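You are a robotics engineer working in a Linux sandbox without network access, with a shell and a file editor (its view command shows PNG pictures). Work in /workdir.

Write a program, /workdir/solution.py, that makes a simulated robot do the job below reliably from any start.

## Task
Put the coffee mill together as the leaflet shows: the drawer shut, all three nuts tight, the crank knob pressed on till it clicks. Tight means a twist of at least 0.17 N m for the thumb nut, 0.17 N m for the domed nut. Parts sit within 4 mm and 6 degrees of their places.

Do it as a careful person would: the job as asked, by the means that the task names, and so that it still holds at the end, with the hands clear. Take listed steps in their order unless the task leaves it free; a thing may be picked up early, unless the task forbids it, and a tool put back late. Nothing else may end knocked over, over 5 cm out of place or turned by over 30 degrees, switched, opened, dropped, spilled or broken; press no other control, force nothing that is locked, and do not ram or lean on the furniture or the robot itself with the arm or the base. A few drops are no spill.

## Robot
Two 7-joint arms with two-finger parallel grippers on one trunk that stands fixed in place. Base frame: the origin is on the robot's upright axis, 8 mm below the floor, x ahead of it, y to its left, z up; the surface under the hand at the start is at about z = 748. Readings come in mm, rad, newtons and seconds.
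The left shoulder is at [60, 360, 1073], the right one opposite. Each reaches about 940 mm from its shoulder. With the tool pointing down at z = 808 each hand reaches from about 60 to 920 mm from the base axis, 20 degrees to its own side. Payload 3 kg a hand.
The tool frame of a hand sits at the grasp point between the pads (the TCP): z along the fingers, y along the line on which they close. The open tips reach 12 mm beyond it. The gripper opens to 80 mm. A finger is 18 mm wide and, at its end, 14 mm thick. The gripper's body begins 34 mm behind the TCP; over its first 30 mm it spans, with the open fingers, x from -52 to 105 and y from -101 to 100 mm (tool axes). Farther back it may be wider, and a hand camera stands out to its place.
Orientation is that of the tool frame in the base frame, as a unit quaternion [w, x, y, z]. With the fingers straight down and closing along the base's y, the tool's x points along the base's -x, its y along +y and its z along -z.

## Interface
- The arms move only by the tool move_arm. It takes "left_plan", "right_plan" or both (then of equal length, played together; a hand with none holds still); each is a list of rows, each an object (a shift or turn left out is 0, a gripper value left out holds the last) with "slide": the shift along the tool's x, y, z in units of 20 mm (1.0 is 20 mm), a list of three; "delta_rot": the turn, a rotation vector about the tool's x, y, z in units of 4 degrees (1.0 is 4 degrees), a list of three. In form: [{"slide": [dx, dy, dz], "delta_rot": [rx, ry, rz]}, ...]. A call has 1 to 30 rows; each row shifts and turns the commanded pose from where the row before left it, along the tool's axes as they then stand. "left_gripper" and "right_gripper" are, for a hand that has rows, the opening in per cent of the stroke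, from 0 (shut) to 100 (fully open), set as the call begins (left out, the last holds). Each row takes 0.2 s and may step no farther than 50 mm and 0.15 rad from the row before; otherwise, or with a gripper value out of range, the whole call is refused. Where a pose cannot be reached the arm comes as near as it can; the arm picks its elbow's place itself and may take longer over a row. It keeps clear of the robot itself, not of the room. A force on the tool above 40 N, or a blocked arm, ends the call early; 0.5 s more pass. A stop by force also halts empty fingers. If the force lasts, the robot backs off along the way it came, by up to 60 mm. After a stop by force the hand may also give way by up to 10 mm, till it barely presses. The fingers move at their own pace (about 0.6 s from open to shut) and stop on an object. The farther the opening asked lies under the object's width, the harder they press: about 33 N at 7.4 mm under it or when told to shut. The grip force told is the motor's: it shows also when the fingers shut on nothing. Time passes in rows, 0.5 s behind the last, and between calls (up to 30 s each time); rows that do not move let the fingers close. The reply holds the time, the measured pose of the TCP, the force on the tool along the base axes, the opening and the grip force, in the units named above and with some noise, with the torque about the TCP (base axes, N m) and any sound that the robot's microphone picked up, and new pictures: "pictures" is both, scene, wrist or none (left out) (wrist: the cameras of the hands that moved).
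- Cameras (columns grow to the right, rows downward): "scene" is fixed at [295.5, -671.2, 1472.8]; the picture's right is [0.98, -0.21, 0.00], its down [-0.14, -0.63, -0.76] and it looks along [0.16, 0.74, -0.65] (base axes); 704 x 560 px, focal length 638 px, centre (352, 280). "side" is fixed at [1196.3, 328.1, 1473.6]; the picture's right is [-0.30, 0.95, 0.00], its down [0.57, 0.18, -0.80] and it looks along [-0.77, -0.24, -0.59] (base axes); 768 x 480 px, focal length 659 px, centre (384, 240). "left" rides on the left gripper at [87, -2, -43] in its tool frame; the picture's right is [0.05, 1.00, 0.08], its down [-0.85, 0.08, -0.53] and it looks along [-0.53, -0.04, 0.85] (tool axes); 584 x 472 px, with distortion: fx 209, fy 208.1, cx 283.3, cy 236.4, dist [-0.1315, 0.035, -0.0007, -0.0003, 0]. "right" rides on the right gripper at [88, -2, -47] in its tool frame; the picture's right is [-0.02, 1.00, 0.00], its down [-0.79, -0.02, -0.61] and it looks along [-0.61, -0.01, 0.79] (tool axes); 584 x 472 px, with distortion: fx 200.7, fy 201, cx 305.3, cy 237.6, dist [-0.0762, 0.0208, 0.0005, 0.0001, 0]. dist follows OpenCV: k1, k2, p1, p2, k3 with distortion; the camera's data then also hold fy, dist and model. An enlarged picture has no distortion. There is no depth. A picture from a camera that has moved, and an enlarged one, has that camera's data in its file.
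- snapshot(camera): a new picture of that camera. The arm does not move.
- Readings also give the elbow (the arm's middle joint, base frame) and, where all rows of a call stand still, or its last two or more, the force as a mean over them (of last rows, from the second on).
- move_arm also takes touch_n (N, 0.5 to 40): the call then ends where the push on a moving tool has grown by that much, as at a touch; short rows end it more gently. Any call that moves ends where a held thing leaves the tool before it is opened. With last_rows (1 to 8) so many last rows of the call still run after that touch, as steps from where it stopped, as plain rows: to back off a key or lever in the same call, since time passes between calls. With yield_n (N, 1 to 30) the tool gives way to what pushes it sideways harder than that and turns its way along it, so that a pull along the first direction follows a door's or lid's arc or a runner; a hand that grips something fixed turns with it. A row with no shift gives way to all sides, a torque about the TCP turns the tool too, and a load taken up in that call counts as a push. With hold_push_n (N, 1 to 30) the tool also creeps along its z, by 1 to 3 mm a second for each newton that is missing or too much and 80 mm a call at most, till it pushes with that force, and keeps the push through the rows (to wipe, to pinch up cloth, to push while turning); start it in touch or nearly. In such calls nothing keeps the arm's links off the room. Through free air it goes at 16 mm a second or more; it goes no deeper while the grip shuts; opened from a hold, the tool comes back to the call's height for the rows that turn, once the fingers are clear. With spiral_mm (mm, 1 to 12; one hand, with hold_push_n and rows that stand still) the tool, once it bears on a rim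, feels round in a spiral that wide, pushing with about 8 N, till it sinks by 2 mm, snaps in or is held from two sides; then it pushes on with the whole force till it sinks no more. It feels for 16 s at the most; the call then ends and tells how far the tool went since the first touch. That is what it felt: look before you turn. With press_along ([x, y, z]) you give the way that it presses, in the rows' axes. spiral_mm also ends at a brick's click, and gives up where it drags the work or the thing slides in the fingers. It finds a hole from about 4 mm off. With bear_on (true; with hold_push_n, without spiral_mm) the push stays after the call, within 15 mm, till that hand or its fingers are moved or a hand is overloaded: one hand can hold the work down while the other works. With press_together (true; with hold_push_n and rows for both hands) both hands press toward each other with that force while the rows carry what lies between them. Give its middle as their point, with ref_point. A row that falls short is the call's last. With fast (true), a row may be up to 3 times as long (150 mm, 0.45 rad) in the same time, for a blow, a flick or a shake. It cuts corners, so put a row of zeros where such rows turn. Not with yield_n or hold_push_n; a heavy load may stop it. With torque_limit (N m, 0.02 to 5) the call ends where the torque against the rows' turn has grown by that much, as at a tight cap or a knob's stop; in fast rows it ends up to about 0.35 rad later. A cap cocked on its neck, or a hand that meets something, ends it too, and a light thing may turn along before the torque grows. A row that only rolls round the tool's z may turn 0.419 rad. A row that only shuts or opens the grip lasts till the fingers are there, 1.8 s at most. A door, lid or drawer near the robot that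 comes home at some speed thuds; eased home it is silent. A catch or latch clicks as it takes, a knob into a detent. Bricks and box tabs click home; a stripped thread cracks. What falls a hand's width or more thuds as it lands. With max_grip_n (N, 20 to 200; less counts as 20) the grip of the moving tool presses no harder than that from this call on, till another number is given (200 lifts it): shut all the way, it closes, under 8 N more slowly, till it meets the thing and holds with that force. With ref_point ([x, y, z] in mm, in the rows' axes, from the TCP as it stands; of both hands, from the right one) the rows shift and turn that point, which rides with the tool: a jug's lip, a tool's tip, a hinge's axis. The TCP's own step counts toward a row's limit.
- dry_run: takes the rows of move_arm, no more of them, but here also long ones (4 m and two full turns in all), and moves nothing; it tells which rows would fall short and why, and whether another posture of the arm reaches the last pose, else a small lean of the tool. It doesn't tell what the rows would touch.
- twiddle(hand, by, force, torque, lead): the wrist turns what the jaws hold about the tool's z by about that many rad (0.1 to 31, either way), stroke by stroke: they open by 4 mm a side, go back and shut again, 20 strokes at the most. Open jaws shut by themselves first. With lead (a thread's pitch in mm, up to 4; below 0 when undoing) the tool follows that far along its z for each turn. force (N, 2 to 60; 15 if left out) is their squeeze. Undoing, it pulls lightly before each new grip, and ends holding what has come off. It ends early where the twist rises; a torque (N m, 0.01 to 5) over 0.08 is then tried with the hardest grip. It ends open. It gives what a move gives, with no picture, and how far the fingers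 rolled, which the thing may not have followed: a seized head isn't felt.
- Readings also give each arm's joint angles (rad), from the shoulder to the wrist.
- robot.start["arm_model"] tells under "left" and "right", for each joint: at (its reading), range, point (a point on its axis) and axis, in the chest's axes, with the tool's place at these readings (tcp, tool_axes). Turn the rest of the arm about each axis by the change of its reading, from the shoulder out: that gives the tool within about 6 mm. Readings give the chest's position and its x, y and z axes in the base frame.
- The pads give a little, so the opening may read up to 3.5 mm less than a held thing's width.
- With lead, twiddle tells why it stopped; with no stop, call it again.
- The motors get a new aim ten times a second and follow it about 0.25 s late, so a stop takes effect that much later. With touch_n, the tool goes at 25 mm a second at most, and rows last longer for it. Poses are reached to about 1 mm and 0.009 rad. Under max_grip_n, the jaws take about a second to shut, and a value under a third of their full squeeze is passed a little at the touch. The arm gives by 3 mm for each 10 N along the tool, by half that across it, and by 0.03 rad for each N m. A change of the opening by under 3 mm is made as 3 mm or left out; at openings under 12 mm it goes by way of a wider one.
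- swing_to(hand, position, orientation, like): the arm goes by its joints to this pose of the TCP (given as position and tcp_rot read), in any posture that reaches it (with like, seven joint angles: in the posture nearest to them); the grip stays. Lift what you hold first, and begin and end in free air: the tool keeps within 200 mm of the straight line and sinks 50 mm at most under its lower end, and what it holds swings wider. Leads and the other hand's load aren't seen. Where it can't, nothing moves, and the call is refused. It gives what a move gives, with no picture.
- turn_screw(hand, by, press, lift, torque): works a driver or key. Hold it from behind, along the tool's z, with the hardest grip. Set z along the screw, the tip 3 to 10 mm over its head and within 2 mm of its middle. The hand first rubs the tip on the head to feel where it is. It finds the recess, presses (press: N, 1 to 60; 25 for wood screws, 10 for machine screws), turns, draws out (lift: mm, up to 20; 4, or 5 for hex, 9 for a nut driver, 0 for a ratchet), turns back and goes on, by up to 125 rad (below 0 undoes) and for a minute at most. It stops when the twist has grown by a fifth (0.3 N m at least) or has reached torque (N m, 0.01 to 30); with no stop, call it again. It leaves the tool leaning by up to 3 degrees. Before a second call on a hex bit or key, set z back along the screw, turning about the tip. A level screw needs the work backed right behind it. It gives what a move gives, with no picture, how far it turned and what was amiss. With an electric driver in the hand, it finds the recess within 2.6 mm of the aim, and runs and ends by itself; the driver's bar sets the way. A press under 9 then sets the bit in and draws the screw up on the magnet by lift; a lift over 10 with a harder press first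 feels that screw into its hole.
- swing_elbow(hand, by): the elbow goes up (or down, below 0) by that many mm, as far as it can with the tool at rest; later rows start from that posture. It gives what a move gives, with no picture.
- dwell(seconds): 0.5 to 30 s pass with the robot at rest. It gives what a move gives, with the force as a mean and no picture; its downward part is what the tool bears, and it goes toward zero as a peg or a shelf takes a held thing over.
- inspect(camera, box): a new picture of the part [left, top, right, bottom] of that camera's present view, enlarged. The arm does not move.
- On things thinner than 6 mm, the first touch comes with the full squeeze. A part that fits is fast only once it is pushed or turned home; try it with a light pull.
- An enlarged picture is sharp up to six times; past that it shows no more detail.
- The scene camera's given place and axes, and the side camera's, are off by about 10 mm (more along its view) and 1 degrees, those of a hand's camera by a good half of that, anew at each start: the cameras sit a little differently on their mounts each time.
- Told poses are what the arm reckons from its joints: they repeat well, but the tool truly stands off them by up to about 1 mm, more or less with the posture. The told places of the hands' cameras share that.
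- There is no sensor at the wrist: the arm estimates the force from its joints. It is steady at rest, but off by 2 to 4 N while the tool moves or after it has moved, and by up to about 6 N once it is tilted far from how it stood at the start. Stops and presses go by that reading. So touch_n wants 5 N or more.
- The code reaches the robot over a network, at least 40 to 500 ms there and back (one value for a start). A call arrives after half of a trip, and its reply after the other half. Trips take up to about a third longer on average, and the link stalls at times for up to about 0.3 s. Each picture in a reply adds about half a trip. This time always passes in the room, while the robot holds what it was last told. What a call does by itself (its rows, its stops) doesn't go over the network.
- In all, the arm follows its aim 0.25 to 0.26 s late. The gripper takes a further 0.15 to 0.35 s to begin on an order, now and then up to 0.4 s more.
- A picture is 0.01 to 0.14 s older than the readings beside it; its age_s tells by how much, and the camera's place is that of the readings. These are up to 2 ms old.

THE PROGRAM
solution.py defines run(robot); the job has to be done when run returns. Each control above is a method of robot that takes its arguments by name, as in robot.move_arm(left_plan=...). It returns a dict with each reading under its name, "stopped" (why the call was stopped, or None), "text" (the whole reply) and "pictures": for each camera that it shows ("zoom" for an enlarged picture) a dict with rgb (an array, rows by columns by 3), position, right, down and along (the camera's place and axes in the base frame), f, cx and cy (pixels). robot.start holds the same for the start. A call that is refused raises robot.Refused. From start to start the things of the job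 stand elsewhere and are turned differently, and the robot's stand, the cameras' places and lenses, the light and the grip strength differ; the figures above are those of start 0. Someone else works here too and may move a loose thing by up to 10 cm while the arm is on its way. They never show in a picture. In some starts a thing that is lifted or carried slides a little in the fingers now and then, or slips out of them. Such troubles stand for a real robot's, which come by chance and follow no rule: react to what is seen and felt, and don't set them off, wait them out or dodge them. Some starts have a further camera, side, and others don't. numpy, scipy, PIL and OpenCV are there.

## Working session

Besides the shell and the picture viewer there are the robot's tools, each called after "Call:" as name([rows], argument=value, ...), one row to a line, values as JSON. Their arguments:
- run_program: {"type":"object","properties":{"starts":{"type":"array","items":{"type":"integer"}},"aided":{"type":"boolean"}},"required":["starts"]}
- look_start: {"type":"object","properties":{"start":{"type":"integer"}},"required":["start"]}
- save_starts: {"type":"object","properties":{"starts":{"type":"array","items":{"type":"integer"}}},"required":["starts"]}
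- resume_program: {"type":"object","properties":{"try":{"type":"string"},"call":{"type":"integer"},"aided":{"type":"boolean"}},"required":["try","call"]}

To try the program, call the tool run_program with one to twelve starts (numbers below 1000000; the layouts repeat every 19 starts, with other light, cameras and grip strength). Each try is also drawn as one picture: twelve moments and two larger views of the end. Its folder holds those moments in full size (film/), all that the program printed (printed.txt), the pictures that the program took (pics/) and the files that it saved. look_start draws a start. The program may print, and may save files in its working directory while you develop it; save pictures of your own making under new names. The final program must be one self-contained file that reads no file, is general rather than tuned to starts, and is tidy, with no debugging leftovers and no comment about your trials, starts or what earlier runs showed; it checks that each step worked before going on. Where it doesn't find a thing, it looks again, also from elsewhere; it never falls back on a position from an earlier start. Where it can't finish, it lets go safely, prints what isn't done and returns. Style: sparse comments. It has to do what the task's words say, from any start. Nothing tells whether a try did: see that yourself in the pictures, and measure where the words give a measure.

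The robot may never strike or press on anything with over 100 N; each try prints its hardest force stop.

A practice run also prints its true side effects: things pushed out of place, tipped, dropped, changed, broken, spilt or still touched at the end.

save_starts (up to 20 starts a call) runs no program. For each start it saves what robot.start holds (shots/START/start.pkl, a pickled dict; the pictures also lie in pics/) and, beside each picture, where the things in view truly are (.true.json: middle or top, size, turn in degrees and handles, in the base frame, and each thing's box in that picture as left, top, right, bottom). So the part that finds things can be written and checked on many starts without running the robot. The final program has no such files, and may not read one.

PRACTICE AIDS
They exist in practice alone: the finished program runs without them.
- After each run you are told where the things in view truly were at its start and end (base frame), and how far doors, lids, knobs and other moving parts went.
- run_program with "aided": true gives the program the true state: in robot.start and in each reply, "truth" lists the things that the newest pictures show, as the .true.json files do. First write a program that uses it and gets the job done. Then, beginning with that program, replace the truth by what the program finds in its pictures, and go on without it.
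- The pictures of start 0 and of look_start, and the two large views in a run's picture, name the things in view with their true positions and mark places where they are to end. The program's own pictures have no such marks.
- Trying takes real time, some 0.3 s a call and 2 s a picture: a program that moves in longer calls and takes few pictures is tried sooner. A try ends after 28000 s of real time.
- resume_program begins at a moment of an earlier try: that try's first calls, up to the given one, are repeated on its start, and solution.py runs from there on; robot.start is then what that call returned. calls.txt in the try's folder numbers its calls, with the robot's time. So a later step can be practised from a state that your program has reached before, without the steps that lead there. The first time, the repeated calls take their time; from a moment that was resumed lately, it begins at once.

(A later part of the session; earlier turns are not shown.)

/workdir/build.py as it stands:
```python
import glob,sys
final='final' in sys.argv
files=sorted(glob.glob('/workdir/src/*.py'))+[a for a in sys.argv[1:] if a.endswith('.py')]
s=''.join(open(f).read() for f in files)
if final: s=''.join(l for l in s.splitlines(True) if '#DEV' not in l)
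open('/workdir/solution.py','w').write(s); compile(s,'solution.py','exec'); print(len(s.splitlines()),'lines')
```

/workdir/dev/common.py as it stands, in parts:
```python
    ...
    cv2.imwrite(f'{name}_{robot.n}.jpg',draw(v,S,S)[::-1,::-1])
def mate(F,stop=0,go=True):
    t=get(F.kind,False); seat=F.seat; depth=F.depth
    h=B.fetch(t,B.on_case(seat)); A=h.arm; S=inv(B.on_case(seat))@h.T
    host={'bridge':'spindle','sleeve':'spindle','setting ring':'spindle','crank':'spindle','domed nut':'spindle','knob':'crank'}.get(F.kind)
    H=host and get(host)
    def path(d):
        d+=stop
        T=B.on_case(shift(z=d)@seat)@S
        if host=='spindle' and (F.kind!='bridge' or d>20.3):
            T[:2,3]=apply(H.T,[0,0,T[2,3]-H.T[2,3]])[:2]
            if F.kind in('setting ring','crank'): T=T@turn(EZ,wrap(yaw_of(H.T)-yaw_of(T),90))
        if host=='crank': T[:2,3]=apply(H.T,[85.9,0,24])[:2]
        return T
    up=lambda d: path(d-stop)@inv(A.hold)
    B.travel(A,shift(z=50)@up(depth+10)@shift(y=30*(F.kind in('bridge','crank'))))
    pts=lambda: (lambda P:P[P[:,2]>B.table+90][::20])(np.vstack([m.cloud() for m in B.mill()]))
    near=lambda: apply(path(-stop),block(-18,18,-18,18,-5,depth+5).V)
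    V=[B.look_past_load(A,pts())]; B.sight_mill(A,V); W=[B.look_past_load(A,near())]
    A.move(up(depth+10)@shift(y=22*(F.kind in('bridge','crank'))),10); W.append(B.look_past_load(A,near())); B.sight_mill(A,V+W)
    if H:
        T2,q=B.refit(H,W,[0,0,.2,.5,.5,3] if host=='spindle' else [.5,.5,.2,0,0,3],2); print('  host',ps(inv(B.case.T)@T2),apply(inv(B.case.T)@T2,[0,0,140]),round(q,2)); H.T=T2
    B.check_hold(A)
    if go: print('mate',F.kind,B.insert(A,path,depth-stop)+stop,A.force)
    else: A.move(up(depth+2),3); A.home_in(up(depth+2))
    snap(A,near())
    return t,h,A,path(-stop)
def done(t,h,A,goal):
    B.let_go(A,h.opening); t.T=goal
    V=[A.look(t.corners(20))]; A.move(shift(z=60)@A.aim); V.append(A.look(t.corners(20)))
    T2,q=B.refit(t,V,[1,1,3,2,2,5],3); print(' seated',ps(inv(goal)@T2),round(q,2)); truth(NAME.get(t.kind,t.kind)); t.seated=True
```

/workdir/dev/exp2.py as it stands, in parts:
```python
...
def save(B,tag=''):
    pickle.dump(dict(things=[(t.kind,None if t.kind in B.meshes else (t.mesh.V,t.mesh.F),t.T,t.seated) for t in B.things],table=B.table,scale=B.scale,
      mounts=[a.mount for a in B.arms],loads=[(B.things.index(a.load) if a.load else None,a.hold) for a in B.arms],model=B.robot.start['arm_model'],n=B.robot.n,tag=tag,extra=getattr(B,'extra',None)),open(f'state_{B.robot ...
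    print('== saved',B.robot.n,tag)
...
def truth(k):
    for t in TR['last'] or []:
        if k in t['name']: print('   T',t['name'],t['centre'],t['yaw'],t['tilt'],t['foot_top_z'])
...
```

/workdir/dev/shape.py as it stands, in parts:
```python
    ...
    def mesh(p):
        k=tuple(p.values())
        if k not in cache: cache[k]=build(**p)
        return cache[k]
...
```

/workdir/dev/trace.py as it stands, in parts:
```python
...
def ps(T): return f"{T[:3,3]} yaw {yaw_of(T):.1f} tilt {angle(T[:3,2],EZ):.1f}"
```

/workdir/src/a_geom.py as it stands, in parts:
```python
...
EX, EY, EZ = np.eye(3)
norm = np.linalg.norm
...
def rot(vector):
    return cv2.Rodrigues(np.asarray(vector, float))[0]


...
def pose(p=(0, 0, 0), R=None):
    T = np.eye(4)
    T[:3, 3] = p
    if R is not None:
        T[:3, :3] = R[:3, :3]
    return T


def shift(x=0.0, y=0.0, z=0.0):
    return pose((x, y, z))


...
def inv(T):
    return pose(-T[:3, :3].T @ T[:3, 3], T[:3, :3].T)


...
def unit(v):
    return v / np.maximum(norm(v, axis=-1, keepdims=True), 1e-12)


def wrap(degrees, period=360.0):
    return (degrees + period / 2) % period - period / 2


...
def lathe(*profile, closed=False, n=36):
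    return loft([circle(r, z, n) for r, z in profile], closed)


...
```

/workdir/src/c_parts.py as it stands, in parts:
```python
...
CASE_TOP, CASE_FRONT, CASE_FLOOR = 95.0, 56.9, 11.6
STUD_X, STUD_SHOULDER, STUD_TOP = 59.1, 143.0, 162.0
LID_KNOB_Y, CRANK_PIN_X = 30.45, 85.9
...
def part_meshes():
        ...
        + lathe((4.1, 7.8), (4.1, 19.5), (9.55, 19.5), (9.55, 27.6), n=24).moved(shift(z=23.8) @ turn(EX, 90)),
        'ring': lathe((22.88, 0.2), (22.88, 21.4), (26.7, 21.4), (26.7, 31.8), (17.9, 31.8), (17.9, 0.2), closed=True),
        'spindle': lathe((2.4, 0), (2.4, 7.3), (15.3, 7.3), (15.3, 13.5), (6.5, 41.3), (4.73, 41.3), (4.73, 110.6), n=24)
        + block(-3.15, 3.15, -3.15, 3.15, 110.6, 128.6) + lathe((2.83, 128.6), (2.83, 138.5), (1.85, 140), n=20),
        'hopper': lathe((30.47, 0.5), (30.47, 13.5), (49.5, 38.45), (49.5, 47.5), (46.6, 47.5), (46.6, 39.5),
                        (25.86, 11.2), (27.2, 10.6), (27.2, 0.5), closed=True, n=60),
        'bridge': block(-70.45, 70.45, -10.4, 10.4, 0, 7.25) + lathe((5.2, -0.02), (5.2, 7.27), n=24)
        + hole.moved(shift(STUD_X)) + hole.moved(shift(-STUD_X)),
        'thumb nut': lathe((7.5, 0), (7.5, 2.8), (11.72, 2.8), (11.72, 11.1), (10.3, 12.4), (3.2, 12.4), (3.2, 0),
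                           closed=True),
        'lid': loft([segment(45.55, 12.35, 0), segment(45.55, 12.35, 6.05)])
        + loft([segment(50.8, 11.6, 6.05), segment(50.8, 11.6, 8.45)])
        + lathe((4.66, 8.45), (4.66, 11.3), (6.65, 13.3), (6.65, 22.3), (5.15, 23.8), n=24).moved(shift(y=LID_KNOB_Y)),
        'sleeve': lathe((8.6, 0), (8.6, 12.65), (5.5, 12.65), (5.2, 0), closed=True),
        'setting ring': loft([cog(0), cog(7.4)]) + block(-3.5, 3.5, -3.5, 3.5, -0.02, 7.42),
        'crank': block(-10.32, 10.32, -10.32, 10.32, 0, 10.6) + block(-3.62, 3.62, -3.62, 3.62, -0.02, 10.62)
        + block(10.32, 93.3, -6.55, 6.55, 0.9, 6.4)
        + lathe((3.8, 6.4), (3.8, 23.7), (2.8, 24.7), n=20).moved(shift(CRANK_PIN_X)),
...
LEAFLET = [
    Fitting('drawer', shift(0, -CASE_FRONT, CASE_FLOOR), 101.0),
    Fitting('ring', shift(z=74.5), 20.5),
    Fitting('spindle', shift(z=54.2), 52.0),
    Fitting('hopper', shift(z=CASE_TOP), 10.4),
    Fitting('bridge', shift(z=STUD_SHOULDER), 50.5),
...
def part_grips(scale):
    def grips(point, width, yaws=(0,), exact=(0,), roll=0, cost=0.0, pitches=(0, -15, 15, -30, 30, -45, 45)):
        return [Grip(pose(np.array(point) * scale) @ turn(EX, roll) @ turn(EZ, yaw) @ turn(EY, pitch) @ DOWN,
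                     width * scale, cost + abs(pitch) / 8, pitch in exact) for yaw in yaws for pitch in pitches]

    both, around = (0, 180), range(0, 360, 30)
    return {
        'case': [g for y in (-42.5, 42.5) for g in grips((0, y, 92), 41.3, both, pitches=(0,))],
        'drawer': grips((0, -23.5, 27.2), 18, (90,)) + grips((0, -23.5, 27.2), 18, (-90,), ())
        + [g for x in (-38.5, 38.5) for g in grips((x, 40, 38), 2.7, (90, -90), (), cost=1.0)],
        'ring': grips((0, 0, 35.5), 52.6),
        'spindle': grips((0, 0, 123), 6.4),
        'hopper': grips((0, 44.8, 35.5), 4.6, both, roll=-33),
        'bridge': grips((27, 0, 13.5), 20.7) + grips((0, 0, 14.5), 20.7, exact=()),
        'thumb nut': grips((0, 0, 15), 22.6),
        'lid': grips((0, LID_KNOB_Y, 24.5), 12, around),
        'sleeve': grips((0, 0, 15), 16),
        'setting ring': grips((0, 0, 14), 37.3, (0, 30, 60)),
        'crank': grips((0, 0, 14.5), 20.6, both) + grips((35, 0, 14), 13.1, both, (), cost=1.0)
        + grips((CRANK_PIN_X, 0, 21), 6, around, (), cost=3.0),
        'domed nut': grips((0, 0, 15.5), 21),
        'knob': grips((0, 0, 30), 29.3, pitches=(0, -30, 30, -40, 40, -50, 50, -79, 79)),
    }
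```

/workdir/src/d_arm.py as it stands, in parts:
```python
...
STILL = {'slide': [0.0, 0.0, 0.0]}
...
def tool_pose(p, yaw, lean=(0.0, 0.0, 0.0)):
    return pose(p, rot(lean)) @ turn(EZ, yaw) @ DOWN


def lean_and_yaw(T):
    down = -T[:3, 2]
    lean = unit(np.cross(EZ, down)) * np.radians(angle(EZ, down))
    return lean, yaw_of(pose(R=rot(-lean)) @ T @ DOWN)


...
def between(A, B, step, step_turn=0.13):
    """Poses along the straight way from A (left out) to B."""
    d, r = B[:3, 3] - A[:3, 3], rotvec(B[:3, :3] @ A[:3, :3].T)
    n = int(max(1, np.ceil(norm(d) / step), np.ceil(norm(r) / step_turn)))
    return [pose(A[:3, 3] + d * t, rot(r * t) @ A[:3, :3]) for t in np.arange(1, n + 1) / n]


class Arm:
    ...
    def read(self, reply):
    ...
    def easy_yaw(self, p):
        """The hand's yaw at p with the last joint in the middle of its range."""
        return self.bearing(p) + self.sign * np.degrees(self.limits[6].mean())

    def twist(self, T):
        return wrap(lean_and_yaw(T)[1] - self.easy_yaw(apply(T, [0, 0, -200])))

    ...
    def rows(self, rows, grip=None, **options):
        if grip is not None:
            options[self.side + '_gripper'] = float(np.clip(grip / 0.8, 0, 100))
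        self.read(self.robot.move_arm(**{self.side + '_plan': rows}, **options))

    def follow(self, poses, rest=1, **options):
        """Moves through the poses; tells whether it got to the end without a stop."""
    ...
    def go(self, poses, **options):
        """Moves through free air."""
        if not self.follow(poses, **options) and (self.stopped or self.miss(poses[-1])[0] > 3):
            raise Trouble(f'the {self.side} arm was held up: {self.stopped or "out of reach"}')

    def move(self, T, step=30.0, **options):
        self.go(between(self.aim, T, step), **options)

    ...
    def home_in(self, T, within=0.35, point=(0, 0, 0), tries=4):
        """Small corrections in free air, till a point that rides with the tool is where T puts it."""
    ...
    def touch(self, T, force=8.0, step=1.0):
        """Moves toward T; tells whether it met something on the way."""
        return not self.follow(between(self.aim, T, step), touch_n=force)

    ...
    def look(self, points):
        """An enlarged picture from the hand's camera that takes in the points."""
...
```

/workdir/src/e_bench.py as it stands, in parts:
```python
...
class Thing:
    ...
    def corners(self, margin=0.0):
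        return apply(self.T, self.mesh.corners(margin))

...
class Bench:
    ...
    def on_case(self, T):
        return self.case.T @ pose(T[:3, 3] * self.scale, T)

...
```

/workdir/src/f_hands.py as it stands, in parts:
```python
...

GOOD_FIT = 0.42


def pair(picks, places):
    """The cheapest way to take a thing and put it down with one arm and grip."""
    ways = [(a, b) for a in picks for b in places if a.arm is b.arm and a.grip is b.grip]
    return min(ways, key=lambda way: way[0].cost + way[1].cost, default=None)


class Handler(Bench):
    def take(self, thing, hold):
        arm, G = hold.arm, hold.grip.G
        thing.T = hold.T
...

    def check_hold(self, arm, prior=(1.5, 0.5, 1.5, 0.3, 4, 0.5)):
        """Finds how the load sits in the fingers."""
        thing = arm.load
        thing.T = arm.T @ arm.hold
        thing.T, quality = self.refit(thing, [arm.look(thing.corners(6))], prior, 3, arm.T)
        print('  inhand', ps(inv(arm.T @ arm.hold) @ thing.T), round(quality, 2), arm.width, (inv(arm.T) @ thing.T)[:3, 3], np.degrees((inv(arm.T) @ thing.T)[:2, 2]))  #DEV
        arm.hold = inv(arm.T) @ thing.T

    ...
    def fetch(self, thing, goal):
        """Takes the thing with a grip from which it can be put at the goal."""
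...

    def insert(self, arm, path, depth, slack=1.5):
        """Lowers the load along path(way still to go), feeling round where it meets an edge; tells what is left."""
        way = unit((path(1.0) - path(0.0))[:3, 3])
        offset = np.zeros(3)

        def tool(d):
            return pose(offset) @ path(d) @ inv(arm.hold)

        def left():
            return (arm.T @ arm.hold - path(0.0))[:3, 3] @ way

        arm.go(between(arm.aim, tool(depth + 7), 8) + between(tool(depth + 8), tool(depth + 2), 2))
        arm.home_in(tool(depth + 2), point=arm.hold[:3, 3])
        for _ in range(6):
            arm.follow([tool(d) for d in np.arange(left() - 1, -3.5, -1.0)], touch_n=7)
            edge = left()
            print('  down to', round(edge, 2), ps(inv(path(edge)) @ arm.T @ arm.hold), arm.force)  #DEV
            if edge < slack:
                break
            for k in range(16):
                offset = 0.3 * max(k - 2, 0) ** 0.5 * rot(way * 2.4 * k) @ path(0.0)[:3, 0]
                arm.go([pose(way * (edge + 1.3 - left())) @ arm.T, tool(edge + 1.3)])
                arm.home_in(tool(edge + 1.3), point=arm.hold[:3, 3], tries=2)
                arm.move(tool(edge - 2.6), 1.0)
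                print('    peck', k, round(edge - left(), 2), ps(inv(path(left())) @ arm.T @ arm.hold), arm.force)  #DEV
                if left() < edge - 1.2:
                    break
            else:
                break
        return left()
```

View /workdir/v/a.png

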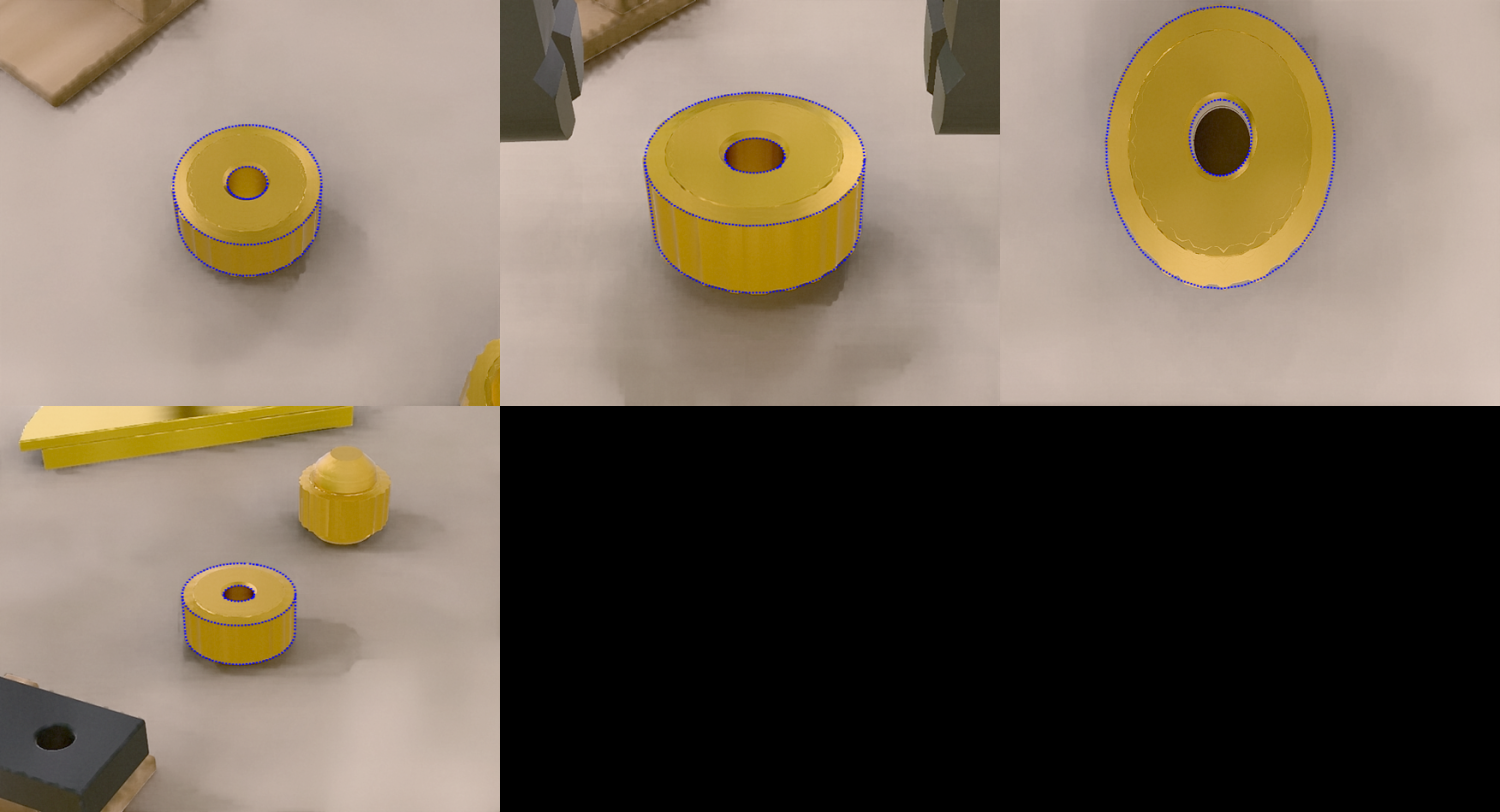

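```bash
cd /workdir && python3 - <<'EOF'
import re
p='src/c_parts.py'; s=open(p).read()
s=s.replace("""lathe((7.5, 0), (7.5, 2.8), (11.72, 2.8), (11.72, 11.1), (10.3, 12.4), (3.2, 12.4), (3.2, 0),
                           closed=True),""","""lathe((7.5, 0), (7.5, 2.9), (11.8, 2.9), (11.8, 12), (9.5, 12.65), (4, 12.65), (3.2, 11.88))
        + lathe((3.2, 11), (3.2, 11.9)),""")
s=s.replace("grips((27, 0, 13.5), 20.7) + grips((0, 0, 14.5), 20.7, exact=())","grips((0, 0, 14.5), 20.7)")
s=s.replace("grips((0, 0, 15), 22.6)","grips((0, 0, 15), 22)")
s=s.replace("150.3","150.8").replace("STUD_SHOULDER, STUD_TOP = 59.1, 143.0","STUD_SHOULDER, STUD_TOP = 59.1, 143.4")
open(p,'w').write(s)
p='src/f_hands.py'; s=open(p).read()
s=s.replace("def check_hold(self, arm, prior=(1.5, 0.5, 1.5, 0.3, 4, 0.5)):","def check_hold(self, arm):")
s=s.replace("""        thing.T = arm.T @ arm.hold
        thing.T, quality""","""        thing.T = arm.T @ arm.hold
        prior = (0.7, 0.5, 0.3, 0.3, 3, 2) if np.ptp(thing.mesh.V, axis=0).max() > 45 else (0.7, 0.5, 0.2, 0.2, 0.2, 2)
        thing.T, quality""")
open(p,'w').write(s)
p='dev/common.py'; s=open(p).read()
s=s.replace("h=B.fetch(t,B.on_case(seat)); A=h.arm; S=inv(B.on_case(seat))@h.T","g0=B.on_case(shift(z=8*(F.kind=='bridge'))@seat); h=B.fetch(t,g0); A=h.arm; S=inv(g0)@h.T")
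s=s.replace("def mate(F,stop=0,go=True):","def mate(F,stop=0,go=True,probe=None):")
s=s.replace("    if go: print","""    if probe:
        A.move(up(depth+6),6); A.move(up(depth+2),2); A.home_in(up(depth+2)); print(A.touch(up(probe+2),7,2))
        for k in range(30):
            o=shift(*(0.24*k**.5*rot(EZ*2.4*k)[:2,0])); P=lambda d: up(d)@o
            A.go([pose([0,0,P(probe+1.8)[2,3]-A.aim[2,3]])@A.aim,P(probe+1.8),P(probe+1.8),P(probe+.5),P(probe-1),P(probe-2.6)],rest=0)
            print('   map',k,ps(inv(path(probe-stop))@A.T@A.hold),A.force)
        A.move(shift(z=4.5)@A.aim); depth=probe
    if go: print""")
open(p,'w').write(s)
EOF
cat > dev/steps.py <<'EOF'
RES='010_start0/state_162'; exec(open('/workdir/dev/common.py').read())
r=mate(LEAFLET[4],stop=10,probe=21.6); done(*r); save(B,4)
t,h,A,goal=mate(LEAFLET[5],stop=7); save(B,4)
def roll(deg,per=23.9,dz=0,first=[STILL],**o):
    n=int(np.ceil(abs(deg)/per)); A.rows(first+[{'delta_rot':[0,0,deg/n/4]}]*n+([{'slide':[0,0,dz/20]}] if dz else []),**o)
    print('  roll',round(deg),'tw',round(A.twist(A.T),1),A.T[:3,3]-goal[:3,3],A.width,A.squeeze,A.force,A.torque,A.stopped); return A.stopped
for k in range(12):
    st=roll(A.twist(A.T)+135,grip=0,max_grip_n=20,torque_limit=.25)
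    A.rows([STILL]*3); a=A.torque; A.rows([STILL]*3,grip=31); print('  twist',a-A.torque,A.force)
    if st: break
    A.aim=A.T; roll(A.twist(A.T)-135,first=[])
    A.aim=A.T; A.move(tool_pose(np.r_[goal[:2,3],max(A.T[2,3]-.9,goal[2,3]+15)],lean_and_yaw(A.T)[1]))
    if k%3==0: A.look(t.corners(12)); truth('thumb'); truth('case')
save(B,4)
A.rows([STILL]*2,grip=0,max_grip_n=200)
for k in range(8): roll(5,first=[])
A.rows([STILL]*3); a=A.torque; A.rows([STILL]*3,grip=31); print('  twist',a-A.torque,A.force)
A.look(t.corners(12)); truth('thumb'); truth('case')
A.hold=inv(A.T)@goal; done(t,h,A,goal); save(B,5)
EOF
python3 build.py dev/trace.py dev/exp2.py
```

```text
1029 lines
```

Call:
resume_program(try="010_start0", call=162, aided=true)

```text
start 0: the program ran to its end; ended at 585 s after 176 calls; force stops 0; side effects: none; picture: runs/019_start0/film.png
truly, at the start (base frame, mm): mill case middle [518.0, 129.0, 829.0], turned -87.0 degrees; grounds drawer middle [349.0, 480.0, 771.0], turned 56.0 degrees; burr ring middle [494.0, 494.0, 764.0], turned -21.0 degrees; burr spindle middle [474.0, 357.0, 818.0], turned 75.0 degrees; bean hopper middle [331.0, 234.0, 771.0], turned -78.0 degrees; bridge bar middle [586.0, -109.0, 765.0], turned -116.0 degrees; half lid middle [371.0, -138.0, 760.0], turned -104.0 degrees; half lid middle [730.0, -178.0, 760.0], turned -74.0 degrees; spacer sleeve middle [336.0, -11.0, 754.0], turned 142.0 degrees; setting ring middle [647.0, 134.0, 752.0], turned -1.0 degrees; crank arm middle [301.0, 41.0, 760.0], turned -98.0 degrees; thumb nut middle [667.0, 73.0, 754.0], turned 68.0 degrees; thumb nut middle [616.0, -193.0, 754.0], turned 39.0 degrees; domed nut middle [665.0, -218.0, 757.0], turned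 74.0 degrees; crank knob middle [476.0, -273.0, 762.0], turned -137.0 degrees; parts rest middle [563.0, -98.0, 754.0], turned -116.0 degrees
truly, at the end (base frame, mm): mill case middle [520.0, 128.0, 829.0], turned -87.0 degrees; grounds drawer middle [498.0, 128.0, 783.0], turned -87.0 degrees; burr ring middle [519.0, 129.0, 838.0], turned -47.0 degrees; burr spindle middle [520.0, 128.0, 872.0], turned 3.0 degrees; bean hopper middle [519.0, 129.0, 867.0], turned -105.0 degrees; bridge bar middle [520.0, 129.0, 895.0], turned -87.0 degrees; half lid middle [371.0, -138.0, 760.0], turned -104.0 degrees; half lid middle [730.0, -178.0, 760.0], turned -74.0 degrees; spacer sleeve middle [336.0, -11.0, 754.0], turned 142.0 degrees; setting ring middle [647.0, 134.0, 752.0], turned -1.0 degrees; crank arm middle [301.0, 41.0, 760.0], turned -98.0 degrees; thumb nut middle [667.0, 73.0, 754.0], turned 68.0 degrees; thumb nut middle [522.0, 69.0, 905.0], turned 47.0 degrees; domed nut middle [665.0, -218.0, 757.0], turned 74.0 degrees; crank knob middle [476.0, -273.0, 762.0], turned -137.0 degrees; parts rest middle [563.0, -98.0, 754.0], turned -116.0 degrees
68.0 0 [748.0, 761.0]
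   T thumb nut [523.0, 70.0, 907.0] 134.0 0 [901.0, 914.0]
   T mill case [520.0, 129.0, 829.0] -87.0 0 [748.0, 910.0]
  roll 270 tw -134.9 [-0.37  0.16 15.21] 22.6 19.4 [-0.2  0.4 -0.8] [-0.07  0.05 -0.03] None
  twist [0.07 0.19 0.06] [-1.3  1.5 -0.6]
  roll -270 tw 135.3 [ 0.13 -0.14 16.11] 30.7 0.1 [-0.4  0.7 -1.5] [-0.07 -0.15 -0.03] None
  roll 270 tw -135.0 [-0.17 -0.04 13.91] 21.8 18.4 [-2.4 -0.6 -0.5] [-0.27 -0.06 -0.1 ] None
  twist [0.07 0.03 0.  ] [-1.7  1.7 -0.8]
  roll -270 tw 135.4 [-0.47  1.06 15.31] 30.7 0.0 [ 0.   1.7 -2. ] [-0.26 -0.17 -0.03] None
  roll 270 tw -134.7 [ 0.23 -0.84 14.01] 21.8 19.4 [-0.4  3.  -1.5] [-0.27 -0.15 -0.15] None
  twist [-0.2  -0.24  0.01] [-1.1  2.2 -1.1]
  roll -270 tw 135.3 [ 0.13 -0.84 14.31] 30.7 0.2 [-0.2 -0.3 -1.8] [-0.01  0.11  0.  ] None
   T thumb nut [667.0, 73.0, 754.0] 68.0 0 [748.0, 761.0]
   T thumb nut [523.0, 69.0, 905.0] 61.0 0 [899.0, 911.0]
   T mill case [520.0, 128.0, 829.0] -87.0 0 [748.0, 910.0]
   > 563.5 right stopped in row 3 (right hand): the torque grew by the amount asked; the commanded pose is now the measured one
  roll 270 tw 113.6 [ 0.33 -0.74 15.41] 21.8 16.6 [-0.7  3.2 -1.3] [-0.31 -0.11 -0.02] stopped in row 3 (right hand): the torque grew by the amount asked; the commanded pose is now the measured one
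  twist [0.01 0.   0.06] [-0.9  3.  -1.3]
== saved 321 4
  roll 5 tw 109.0 [ 0.43 -0.74 15.41] 21.5 33.7 [-0.1  1.  -0.3] [-0.38 -0.09  0.26] None
  roll 5 tw 104.4 [ 0.43 -0.74 15.41] 21.5 32.7 [-0.2  1.9 -0.6] [-0.26 -0.11  0.15] None
  roll 5 tw 99.4 [ 0.53 -0.74 15.41] 21.8 33.4 [-0.2  2.1 -1.4] [-0.19 -0.03  0.3 ] None
  roll 5 tw 94.2 [ 0.53 -0.84 15.41] 22.0 33.3 [-0.1 -0.7 -1.2] [-0.04 -0.06  0.39] None
  roll 5 tw 89.1 [ 0.63 -0.94 15.41] 22.3 33.0 [ 0.2  1.2 -1.3] [-0.28  0.16  0.22] None
  roll 5 tw 84.0 [ 0.53 -0.94 15.41] 22.3 33.4 [-1.6  0.  -0.5] [-0.51 -0.02  0.18] None
  roll 5 tw 78.9 [ 0.63 -1.04 15.41] 22.3 32.6 [-1.5  1.2 -2.3] [-0.13 -0.12  0.07] None
  roll 5 tw 73.7 [ 0.63 -1.14 15.41] 22.0 32.9 [-3.   1.6 -0.7] [-0.42 -0.27 -0.1 ] None
  twist [ 0.12  0.   -0.04] [-2.7  2.8 -1.5]
   T thumb nut [667.0, 73.0, 754.0] 68.0 0 [748.0, 761.0]
   T thumb nut [522.0, 69.0, 905.0] 47.0 0 [899.0, 911.0]
   T mill case [520.0, 128.0, 829.0] -87.0 0 [748.0, 910.0]
 seated [-0.92  0.81 -0.22] yaw 0.1 tilt 0.4 0.73
   T thumb nut [667.0, 73.0, 754.0] 68.0 0 [748.0, 761.0]
   T thumb nut [522.0, 69.0, 905.0] 47.0 0 [899.0, 911.0]
== saved 338 5
```

```bash
cd /workdir; cut -c1-170 runs/019_start0/printed.txt | grep -v "667.0" | head -78
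```

```text
   > 278.0 left 2.18 times; it has an f, cx and cy of its own
   > 278.0 right 2.18 times; it has an f, cx and cy of its own
take bridge right [ 585.68 -109.02  761.39] yaw 63.7 tilt 0.0 0.77 [ 0.38  0.57  0.07  2.07 -0.07  0.5  -0.63]
  width 20.6 20.7 32.5
  inhand [-0.09  0.55 -0.1 ] yaw -0.1 tilt 0.1 0.75 20.6 [ 0.07  0.41 14.11] [ 0.33 -0.28]
  mill [-0.24 -0.14 -0.29] yaw 0.2 tilt 0.0 0.7
  mill [-0.13  0.31 -0.38] yaw -0.1 tilt 0.0 0.62
  host [ 0.    0.   53.79] yaw 1.7 tilt 0.1 [ -0.15   0.18 193.79] 0.72
  inhand [-0.01  0.2   0.09] yaw -0.1 tilt 0.3 0.74 20.6 [ 0.09  0.61 14.01] [ 0.59 -0.27]
False
   map 0 [-0.18  0.21  0.6 ] yaw 0.1 tilt 0.2 [-0.8  1.3  3.7]
   map 1 [ 0.29 -0.61  0.7 ] yaw 0.1 tilt 0.2 [-0.2 -0.3  3.9]
   map 2 [-0.5  -0.38  0.6 ] yaw 0.1 tilt 0.2 [-0.7  0.9  2.5]
   map 3 [-0.39  0.44 -2.7 ] yaw 0.1 tilt 0.3 [-0.7  1.  -2.8]
   map 4 [ 0.48 -0.3   0.6 ] yaw 0.1 tilt 0.3 [-2.4  0.1  2.1]
   map 5 [-1.19  0.38 -2.9 ] yaw 0.1 tilt 0.3 [-2.2  2.  -2.1]
   map 6 [-0.28  0.53 -2.3 ] yaw 0.1 tilt 0.3 [-0.4  0.8 -1.4]
   map 7 [ 0.42 -0.72  0.6 ] yaw 0.1 tilt 0.0 [-1.1  1.2  4. ]
   map 8 [-0.78 -0.28  0.6 ] yaw 0.1 tilt 0.1 [-0.3 -0.5  4.7]
   map 9 [0.86 0.54 0.5 ] yaw 0.1 tilt 0.1 [-1.   0.3  4.5]
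   map 10 [-0.23 -0.99  0.3 ] yaw 0.1 tilt 0.2 [-1.2  0.6  4.5]
   map 11 [-0.45  0.3   0.3 ] yaw 0.1 tilt 0.1 [-1.3 -0.2  3.5]
   map 12 [ 0.4  -0.32  0.3 ] yaw 0.1 tilt 0.2 [-2.   0.3  3.3]
   map 13 [-1.05 -0.15 -2.4 ] yaw 0.1 tilt 0.0 [-2.3  2.9 -1. ]
   map 14 [0.35 0.37 0.4 ] yaw 0.1 tilt 0.1 [-0.7  0.9  0.8]
   map 15 [-0.02 -0.8   0.3 ] yaw 0.1 tilt 0.2 [-0.8  1.   2. ]
   map 16 [-0.97  0.45  0.3 ] yaw 0.1 tilt 0.2 [-1.1  0.3  1.4]
   map 17 [0.62 0.17 0.1 ] yaw 0.1 tilt 0.2 [-0.4  2.1  1.8]
   map 18 [-0.72 -0.67  0.2 ] yaw 0.1 tilt 0.2 [-1.1  1.1  3. ]
   map 19 [-0.12  0.99  0.2 ] yaw 0.1 tilt 0.1 [-0.6  0.6  2.8]
   map 20 [ 0.46 -1.12  0.5 ] yaw 0.1 tilt 0.2 [-2.4  0.6  1.2]
   map 21 [-1.3  -0.34  0.5 ] yaw 0.1 tilt 0.2 [-2.2  1.6  0. ]
   map 22 [0.66 0.45 0.3 ] yaw 0.1 tilt 0.1 [-0.8  0.6  1. ]
   map 23 [-0.84 -1.16  0.3 ] yaw 0.1 tilt 0.2 [-0.2  0.2  2.3]
   map 24 [-1.25  0.86  0.3 ] yaw 0.1 tilt 0.2 [-0.4 -0.7  3.5]
   map 25 [ 0.89 -0.64  0.3 ] yaw 0.1 tilt 0.2 [-1.1  0.7  2.8]
   map 26 [-1.12 -0.65  0.2 ] yaw 0.1 tilt 0.2 [-1.5  2.   2.8]
   map 27 [0.06 0.48 0.2 ] yaw 0.1 tilt 0.1 [-3.5  1.2  1.4]
   map 28 [ 0.18 -1.51  0.3 ] yaw 0.1 tilt 0.0 [-1.8  2.3  2. ]
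   map 29 [-1.18  0.16  0.3 ] yaw 0.1 tilt 0.2 [-0.3  1.5  2.8]
  down to 11.7 [ 0.5  -0.34 -0.  ] yaw 0.1 tilt 0.3 [ 0.2  0.8 -0.2]
    peck 0 -0.1 [ 0.69 -0.21 -0.  ] yaw -0.4 tilt 0.3 [-2.3  0.4  3. ]
    peck 1 -0.1 [-0.21 -0.89 -0.  ] yaw 0.1 tilt 0.3 [-2.5 -0.4  2.5]
    peck 2 3.2 [0.04 0.38 0.  ] yaw 0.1 tilt 0.3 [-0.9  0.2 -3.6]
  down to -4.0 [-0.07  0.19 -0.  ] yaw 0.1 tilt 0.3 [-1.6  2.1 -1.1]
mate bridge 6.004224430668941 [-1.6  2.1 -1.1]
 seated [-0.09  0.13  0.85] yaw 0.1 tilt 0.1 0.75
   T bridge bar [520.0, 129.0, 895.0] -87.0 0 [891.0, 899.0]
== saved 241 4
take thumb nut right [ 615.93 -192.49  748.48] yaw 30.7 tilt 0.0 0.66 [ 0.34  0.59 -0.04  2.08  0.06  0.47 -0.28]
  width 22.0 22.0 32.9
  inhand [0.36 1.06 0.05] yaw 0.3 tilt 0.1 0.67 21.5 [ 0.43  0.58 14.97] [ 0.28 -0.1 ]
  mill [-0.19 -0.64  0.66] yaw 0.5 tilt 0.0 0.67
  mill [ 0.19 -0.26 -0.05] yaw 0.4 tilt 0.0 0.61
  inhand [ 0.24 -0.39  0.12] yaw 0.0 tilt 0.1 0.65 21.5 [ 0.19  0.19 14.85] [ 0.34 -0.08]
  down to 0.06 [-0.02 -0.23  0.  ] yaw -0.0 tilt 0.2 [ 0.2 -0.3 -0.5]
mate thumb nut 7.06293084389351 [ 0.2 -0.3 -0.5]
== saved 264 4
  roll 140 tw -135.2 [ 0.83 -0.64 21.61] 21.8 20.4 [-2.3 -2.2 -1. ] [-0.23  0.12 -0.07] None
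  twist [-0.11  0.05 -0.05] [ 0.7  1.1 -0.6]
  roll -270 tw 135.6 [ 0.53  0.36 22.01] 30.7 0.1 [-1.6  0.3 -1.6] [-0.15 -0.16 -0.11] None
   T thumb nut [523.0, 70.0, 911.0] -46.0 0 [905.0, 918.0]
   T mill case [520.0, 129.0, 829.0] -87.0 0 [748.0, 910.0]
  roll 270 tw -135.2 [-0.17  0.06 20.51] 22.6 19.2 [-0.6  1.7 -1.7] [-0.2   0.06 -0.05] None
  twist [-0.03  0.16  0.02] [-1.  -0.4  0.3]
  roll -270 tw 135.6 [-0.07 -0.44 21.01] 30.7 0.1 [-2.4  1.1 -0.6] [-0.08 -0.33 -0.02] None
  roll 270 tw -134.6 [ 0.03 -0.44 19.41] 21.8 20.6 [ 0.5 -0.6 -0.7] [-0.08 -0.06 -0.03] None
  twist [-0.12  0.16  0.17] [-0.7 -0.6 -0.3]
  roll -270 tw 135.6 [ 0.33 -0.04 20.51] 30.7 0.0 [-0.8  0.2 -0.7] [-0.02 -0.1  -0.05] None
  roll 270 tw -135.0 [ 0.33 -0.74 18.61] 22.6 19.2 [ 1.2 -2.7 -0.9] [ 0.03 -0.05 -0.03] None
  twist [ 0.04 -0.03 -0.02] [-0.2  0.3  0.6]
  roll -270 tw 135.8 [-0.37  0.26 19.31] 30.7 0.2 [ 0.7 -0.7 -0.4] [0.04 0.08 0.01] None
   T thumb nut [523.0, 70.0, 909.0] -136.0 0 [903.0, 916.0]
   T mill case [520.0, 129.0, 829.0] -87.0 0 [748.0, 910.0]
  roll 270 tw -135.0 [ 0.03 -0.34 17.61] 21.8 19.9 [-1.1 -2.6 -2.9] [-0.05 -0.03 -0.08] None
  twist [-0.02 -0.03  0.  ] [ 0.1 -1.  -1.2]
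  roll -270 tw 135.3 [ 0.03 -0.24 18.71] 30.7 0.1 [-0.4 -0.3 -0.4] [-0.06 -0.01 -0.17] None
  roll 270 tw -134.9 [-0.37  0.06 16.61] 22.6 19.0 [-0.5 -1.  -0.4] [-0.06 -0.03 -0.08] None
```

```bash
cd /workdir && python3 - <<'EOF'
p='src/f_hands.py'; s=open(p).read()
i=s.index("    def insert(")
s=s[:i]+'''    def insert(self, arm, path, depth, slack=1.5):
        """Lowers the load along path(way still to go), feeling round where it meets an edge; tells what is left."""
        way = unit((path(1.0) - path(0.0))[:3, 3])
        across = np.array([unit(np.cross(way, arm.T[:3, 1])), arm.T[:3, 1]])
        offset = np.zeros(2)

        def tool(d):
            return pose(offset @ across) @ path(d) @ inv(arm.hold)

        def left():
            return (arm.T @ arm.hold - path(0.0))[:3, 3] @ way

        def aside():
            return across @ (arm.T @ arm.hold - path(left()))[:3, 3]

        arm.go(between(arm.aim, tool(depth + 7), 8) + between(tool(depth + 8), tool(depth + 2), 2))
        arm.home_in(tool(depth + 2), point=arm.hold[:3, 3], tries=2)
        for _ in range(5):
            arm.follow([tool(d) for d in np.arange(left() - 1, -4, -1.5)], touch_n=7)
            edge = left()
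            print('  down to', round(edge, 2), aside(), arm.force)  #DEV
            if edge < slack:
                break
            misses = [aside()]
            while left() > edge - 1.4:
                if len(misses) > 30:
                    return left()
                offset = likeliest(misses)
                lifted = pose(way * ((tool(edge + 1.5) - arm.aim)[:3, 3] @ way)) @ arm.aim
                arm.go([lifted, *(tool(edge + d) for d in (1.5, 1.5, 0, -1.5, -3))], rest=0)
                misses.append(aside())
                print('    peck', round(edge - left(), 2), offset, aside(), arm.force)  #DEV
        return left()

    def screw(self, arm, seat, opening, sweep):
        """Turns the held nut down, stroke by stroke between two yaws; tells whether it came tight."""
        def tool(yaw):
            return tool_pose(seat[:3, 3] + [0, 0, max(height, 0) + arm.hold[2, 3]], yaw)

        def roll(a, b):
            return [tool(yaw) for yaw in np.linspace(a, b, int(abs(b - a) / 23.5) + 2)]

        def yaw():
            return np.mean(sweep) + wrap(lean_and_yaw(arm.aim)[1] - np.mean(sweep))

        height = (arm.T @ arm.hold - seat)[2, 3] - 1
        stops = 0
        while stops < 2 and height > -4:
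            start = yaw()
            arm.follow([arm.aim, *roll(start, sweep[1])], grip=0, max_grip_n=20, torque_limit=TIGHT)
            stops = stops + 1 if 'torque' in (arm.stopped or '') else 0
            height -= PITCH * (start - yaw()) / 360
            print('   stroke', round(start - yaw()), round(height, 1), arm.width, arm.force, arm.torque)  #DEV
            arm.go([arm.aim, *roll(yaw(), sweep[0] if stops == 0 else max(yaw(), sweep[1] + 70))], rest=0, grip=opening)
        return stops == 2
'''
s=s.replace('''GOOD_FIT = 0.42
''','''GOOD_FIT = 0.42
PITCH, TIGHT = 1.25, 0.26


def likeliest(misses):
    """Where to try next for a hole that is not at any of the misses; it is less sure along the camera's view."""
    grid = np.mgrid[-3:3.01:0.15, -2.1:2.11:0.15].transpose(1, 2, 0)
    chance = (1 + ((grid / [1.3, 0.9]) ** 2).sum(-1)) ** -2.5
    for miss in misses:
        chance *= 1 - 0.9 * np.exp(-(norm(grid - miss, axis=-1) / 0.42) ** 4)
    return grid.reshape(-1, 2)[cv2.GaussianBlur(chance, (0, 0), 2).argmax()]
''')
open(p,'w').write(s)
EOF
cat > dev/steps.py <<'EOF'
RES='019_start0/state_338'; exec(open('/workdir/dev/common.py').read())
t,h,A,goal=mate(LEAFLET[6],stop=7); e=A.easy_yaw(goal[:3,3]); print(B.screw(A,goal,31,(e+135,e-135))); A.hold=inv(A.T)@goal; done(t,h,A,goal); save(B,6)
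for i in range(7,12):
    t,h,A,goal=mate(LEAFLET[i]); save(B,i-1); done(t,h,A,goal); truth('spindle'); save(B,i)
t,h,A,goal=mate(LEAFLET[12],stop=7); save(B,11)
def roll(deg,per=23.9,dz=0,first=[STILL],**o):
    n=int(np.ceil(abs(deg)/per)); A.rows(first+[{'delta_rot':[0,0,deg/n/4]}]*n+([{'slide':[0,0,dz/20]}] if dz else []),**o)
    print('  roll',round(deg),'tw',round(A.twist(A.T),1),A.T[:3,3]-goal[:3,3],A.width,A.squeeze,A.force,A.torque,A.stopped); return A.stopped
A.move(shift(z=-1)@A.aim)
for k in range(2):
    roll(A.twist(A.T)+135,grip=0,max_grip_n=20,torque_limit=.25); roll(-270,grip=30)
    A.look(t.corners(70)); truth('domed'); truth('crank arm')
EOF
python3 build.py dev/trace.py dev/exp2.py
```

```text
1064 lines
```

Call:
resume_program(try="019_start0", call=338, aided=true)

```text
start 0: the program crashed; ended at 910 s after 162 calls; force stops 0; side effects: wj mill spindle is still touched; picture: runs/020_start0/film.png
truly, at the start (base frame, mm): mill case middle [518.0, 129.0, 829.0], turned -87.0 degrees; grounds drawer middle [349.0, 480.0, 771.0], turned 56.0 degrees; burr ring middle [494.0, 494.0, 764.0], turned -21.0 degrees; burr spindle middle [474.0, 357.0, 818.0], turned 75.0 degrees; bean hopper middle [331.0, 234.0, 771.0], turned -78.0 degrees; bridge bar middle [586.0, -109.0, 765.0], turned -116.0 degrees; half lid middle [371.0, -138.0, 760.0], turned -104.0 degrees; half lid middle [730.0, -178.0, 760.0], turned -74.0 degrees; spacer sleeve middle [336.0, -11.0, 754.0], turned 142.0 degrees; setting ring middle [647.0, 134.0, 752.0], turned -1.0 degrees; crank arm middle [301.0, 41.0, 760.0], turned -98.0 degrees; thumb nut middle [667.0, 73.0, 754.0], turned 68.0 degrees; thumb nut middle [616.0, -193.0,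 754.0], turned 39.0 degrees; domed nut middle [665.0, -218.0, 757.0], turned 74.0 degrees; crank knob middle [476.0, -273.0, 762.0], turned -137.0 degrees; parts rest middle [563.0, -98.0, 754.0], turned -116.0 degrees
truly, at the end (base frame, mm): mill case middle [520.0, 129.0, 829.0], turned -87.0 degrees; grounds drawer middle [499.0, 128.0, 783.0], turned -87.0 degrees; burr ring middle [521.0, 129.0, 838.0], turned -48.0 degrees; burr spindle middle [521.0, 129.0, 872.0], turned 16.0 degrees; bean hopper middle [521.0, 130.0, 867.0], turned -102.0 degrees; bridge bar middle [521.0, 129.0, 895.0], turned -87.0 degrees; half lid middle [552.0, 131.0, 897.0], turned -87.0 degrees; half lid middle [490.0, 128.0, 897.0], turned 94.0 degrees; spacer sleeve middle [521.0, 129.0, 905.0], turned 177.0 degrees; setting ring middle [647.0, 134.0, 752.0], turned -1.0 degrees; crank arm middle [301.0, 41.0, 760.0], turned -98.0 degrees; thumb nut middle [517.0, 188.0, 905.0], turned 106.0 degrees; thumb nut middle [524.0, 70.0, 905.0], turned 109.0 degrees; domed nut middle [665.0, -218.0, 757.0], turned 74.0 degrees; crank knob middle [476.0, -273.0, 762.0], turned -137.0 degrees; leaflet middle [815.0, 209.0, 872.0], turned -70.0 degrees
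  0.21] [ 1.6 -2.9  5.9]
    peck 0.09 [ 0.3  -0.15] [-0.49 -0.1 ] [ 0.8 -1.1  6.5]
    peck 0.09 [0.3 0. ] [-0.08  0.26] [ 1.2 -1.8  5.9]
    peck 0.09 [ 0.45 -0.15] [0.05 0.08] [ 2.  -1.   5.2]
    peck 0.09 [ 0.6  -0.15] [0.32 0.16] [ 1.1 -1.2  5.5]
    peck 0.19 [ 0.45 -0.45] [ 0.72 -0.37] [-0.4 -0.2  4.5]
    peck 0.1 [ 0.  -0.6] [ 0.17 -0.42] [-1.3  0.6  5.3]
    peck 3.0 [0.9 0.3] [1.45 0.06] [-0.9 -0.8 -1.8]
  down to -0.6 [1.26 0.25] [ 0.  -2.5 -0.2]
mate sleeve -0.5998387735840818 [ 0.  -2.5 -0.2]
== saved 490 8
 seated [-0.24 -0.21 -0.65] yaw -0.1 tilt 0.7 0.69
   T spacer sleeve [520.0, 129.0, 905.0] 178.0 0 [899.0, 912.0]
   T burr spindle [521.0, 129.0, 872.0] 16.0 0 [802.0, 942.0]
   T spindle holder [489.0, 286.0, 759.0] -61.0 0 [748.0, 771.0]
== saved 495 9
   > 908.5 left the left forearm leant on something, up to 28 N
take setting ring left [646.62 134.34 748.22] yaw -179.7 tilt 0.0 0.58 [ 0.15  0.7   0.22  1.87 -0.26  0.58 -2.6 ]
   > 910.1 left the left forearm leant on something, up to 44 N | hardest press of base, trunk or arm so far: 43 N | stopped in row 2 (left hand): the arm was blocked (forearm on something outside); the commanded pose is now the measured one
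Traceback (most recent call last):
  File "solution.py", line 1064, in run
    exec(open('/workdir/dev/steps.py').read(),{**globals(),'robot':Counted(robot)})
    ~~~~^^^^^^^^^^^^^^^^^^^^^^^^^^^^^^^^^^^^^^^^^^^^^^^^^^^^^^^^^^^^^^^^^^^^^^^^^^^
  File "<string>", line 4, in <module>
  File "<string>", line 11, in mate
  File "solution.py", line 942, in fetch
    self.take(thing, way[0])
    ~~~~~~~~~^^^^^^^^^^^^^^^
  File "solution.py", line 846, in take
    arm.home_in(drawn_back(thing.T @ G, over), 0.5)
    ~~~~~~~~~~~^^^^^^^^^^^^^^^^^^^^^^^^^^^^^^^^^^^^
  File "solution.py", line 647, in home_in
    self.move(T)
    ~~~~~~~~~^^^
  File "solution.py", line 635, in move
    self.go(between(self.aim, T, step), **options)
    ~~~~~~~^^^^^^^^^^^^^^^^^^^^^^^^^^^^^^^^^^^^^^^
  File "solution.py", line 632, in go
    raise Trouble(f'the {self.side} arm was held up: {self.stopped or "out of reach"}')
<run_path>.Trouble: the left arm was held up: stopped in row 2 (left hand): the arm was blocked (forearm on something outside); the commanded pose is now the measured one
```

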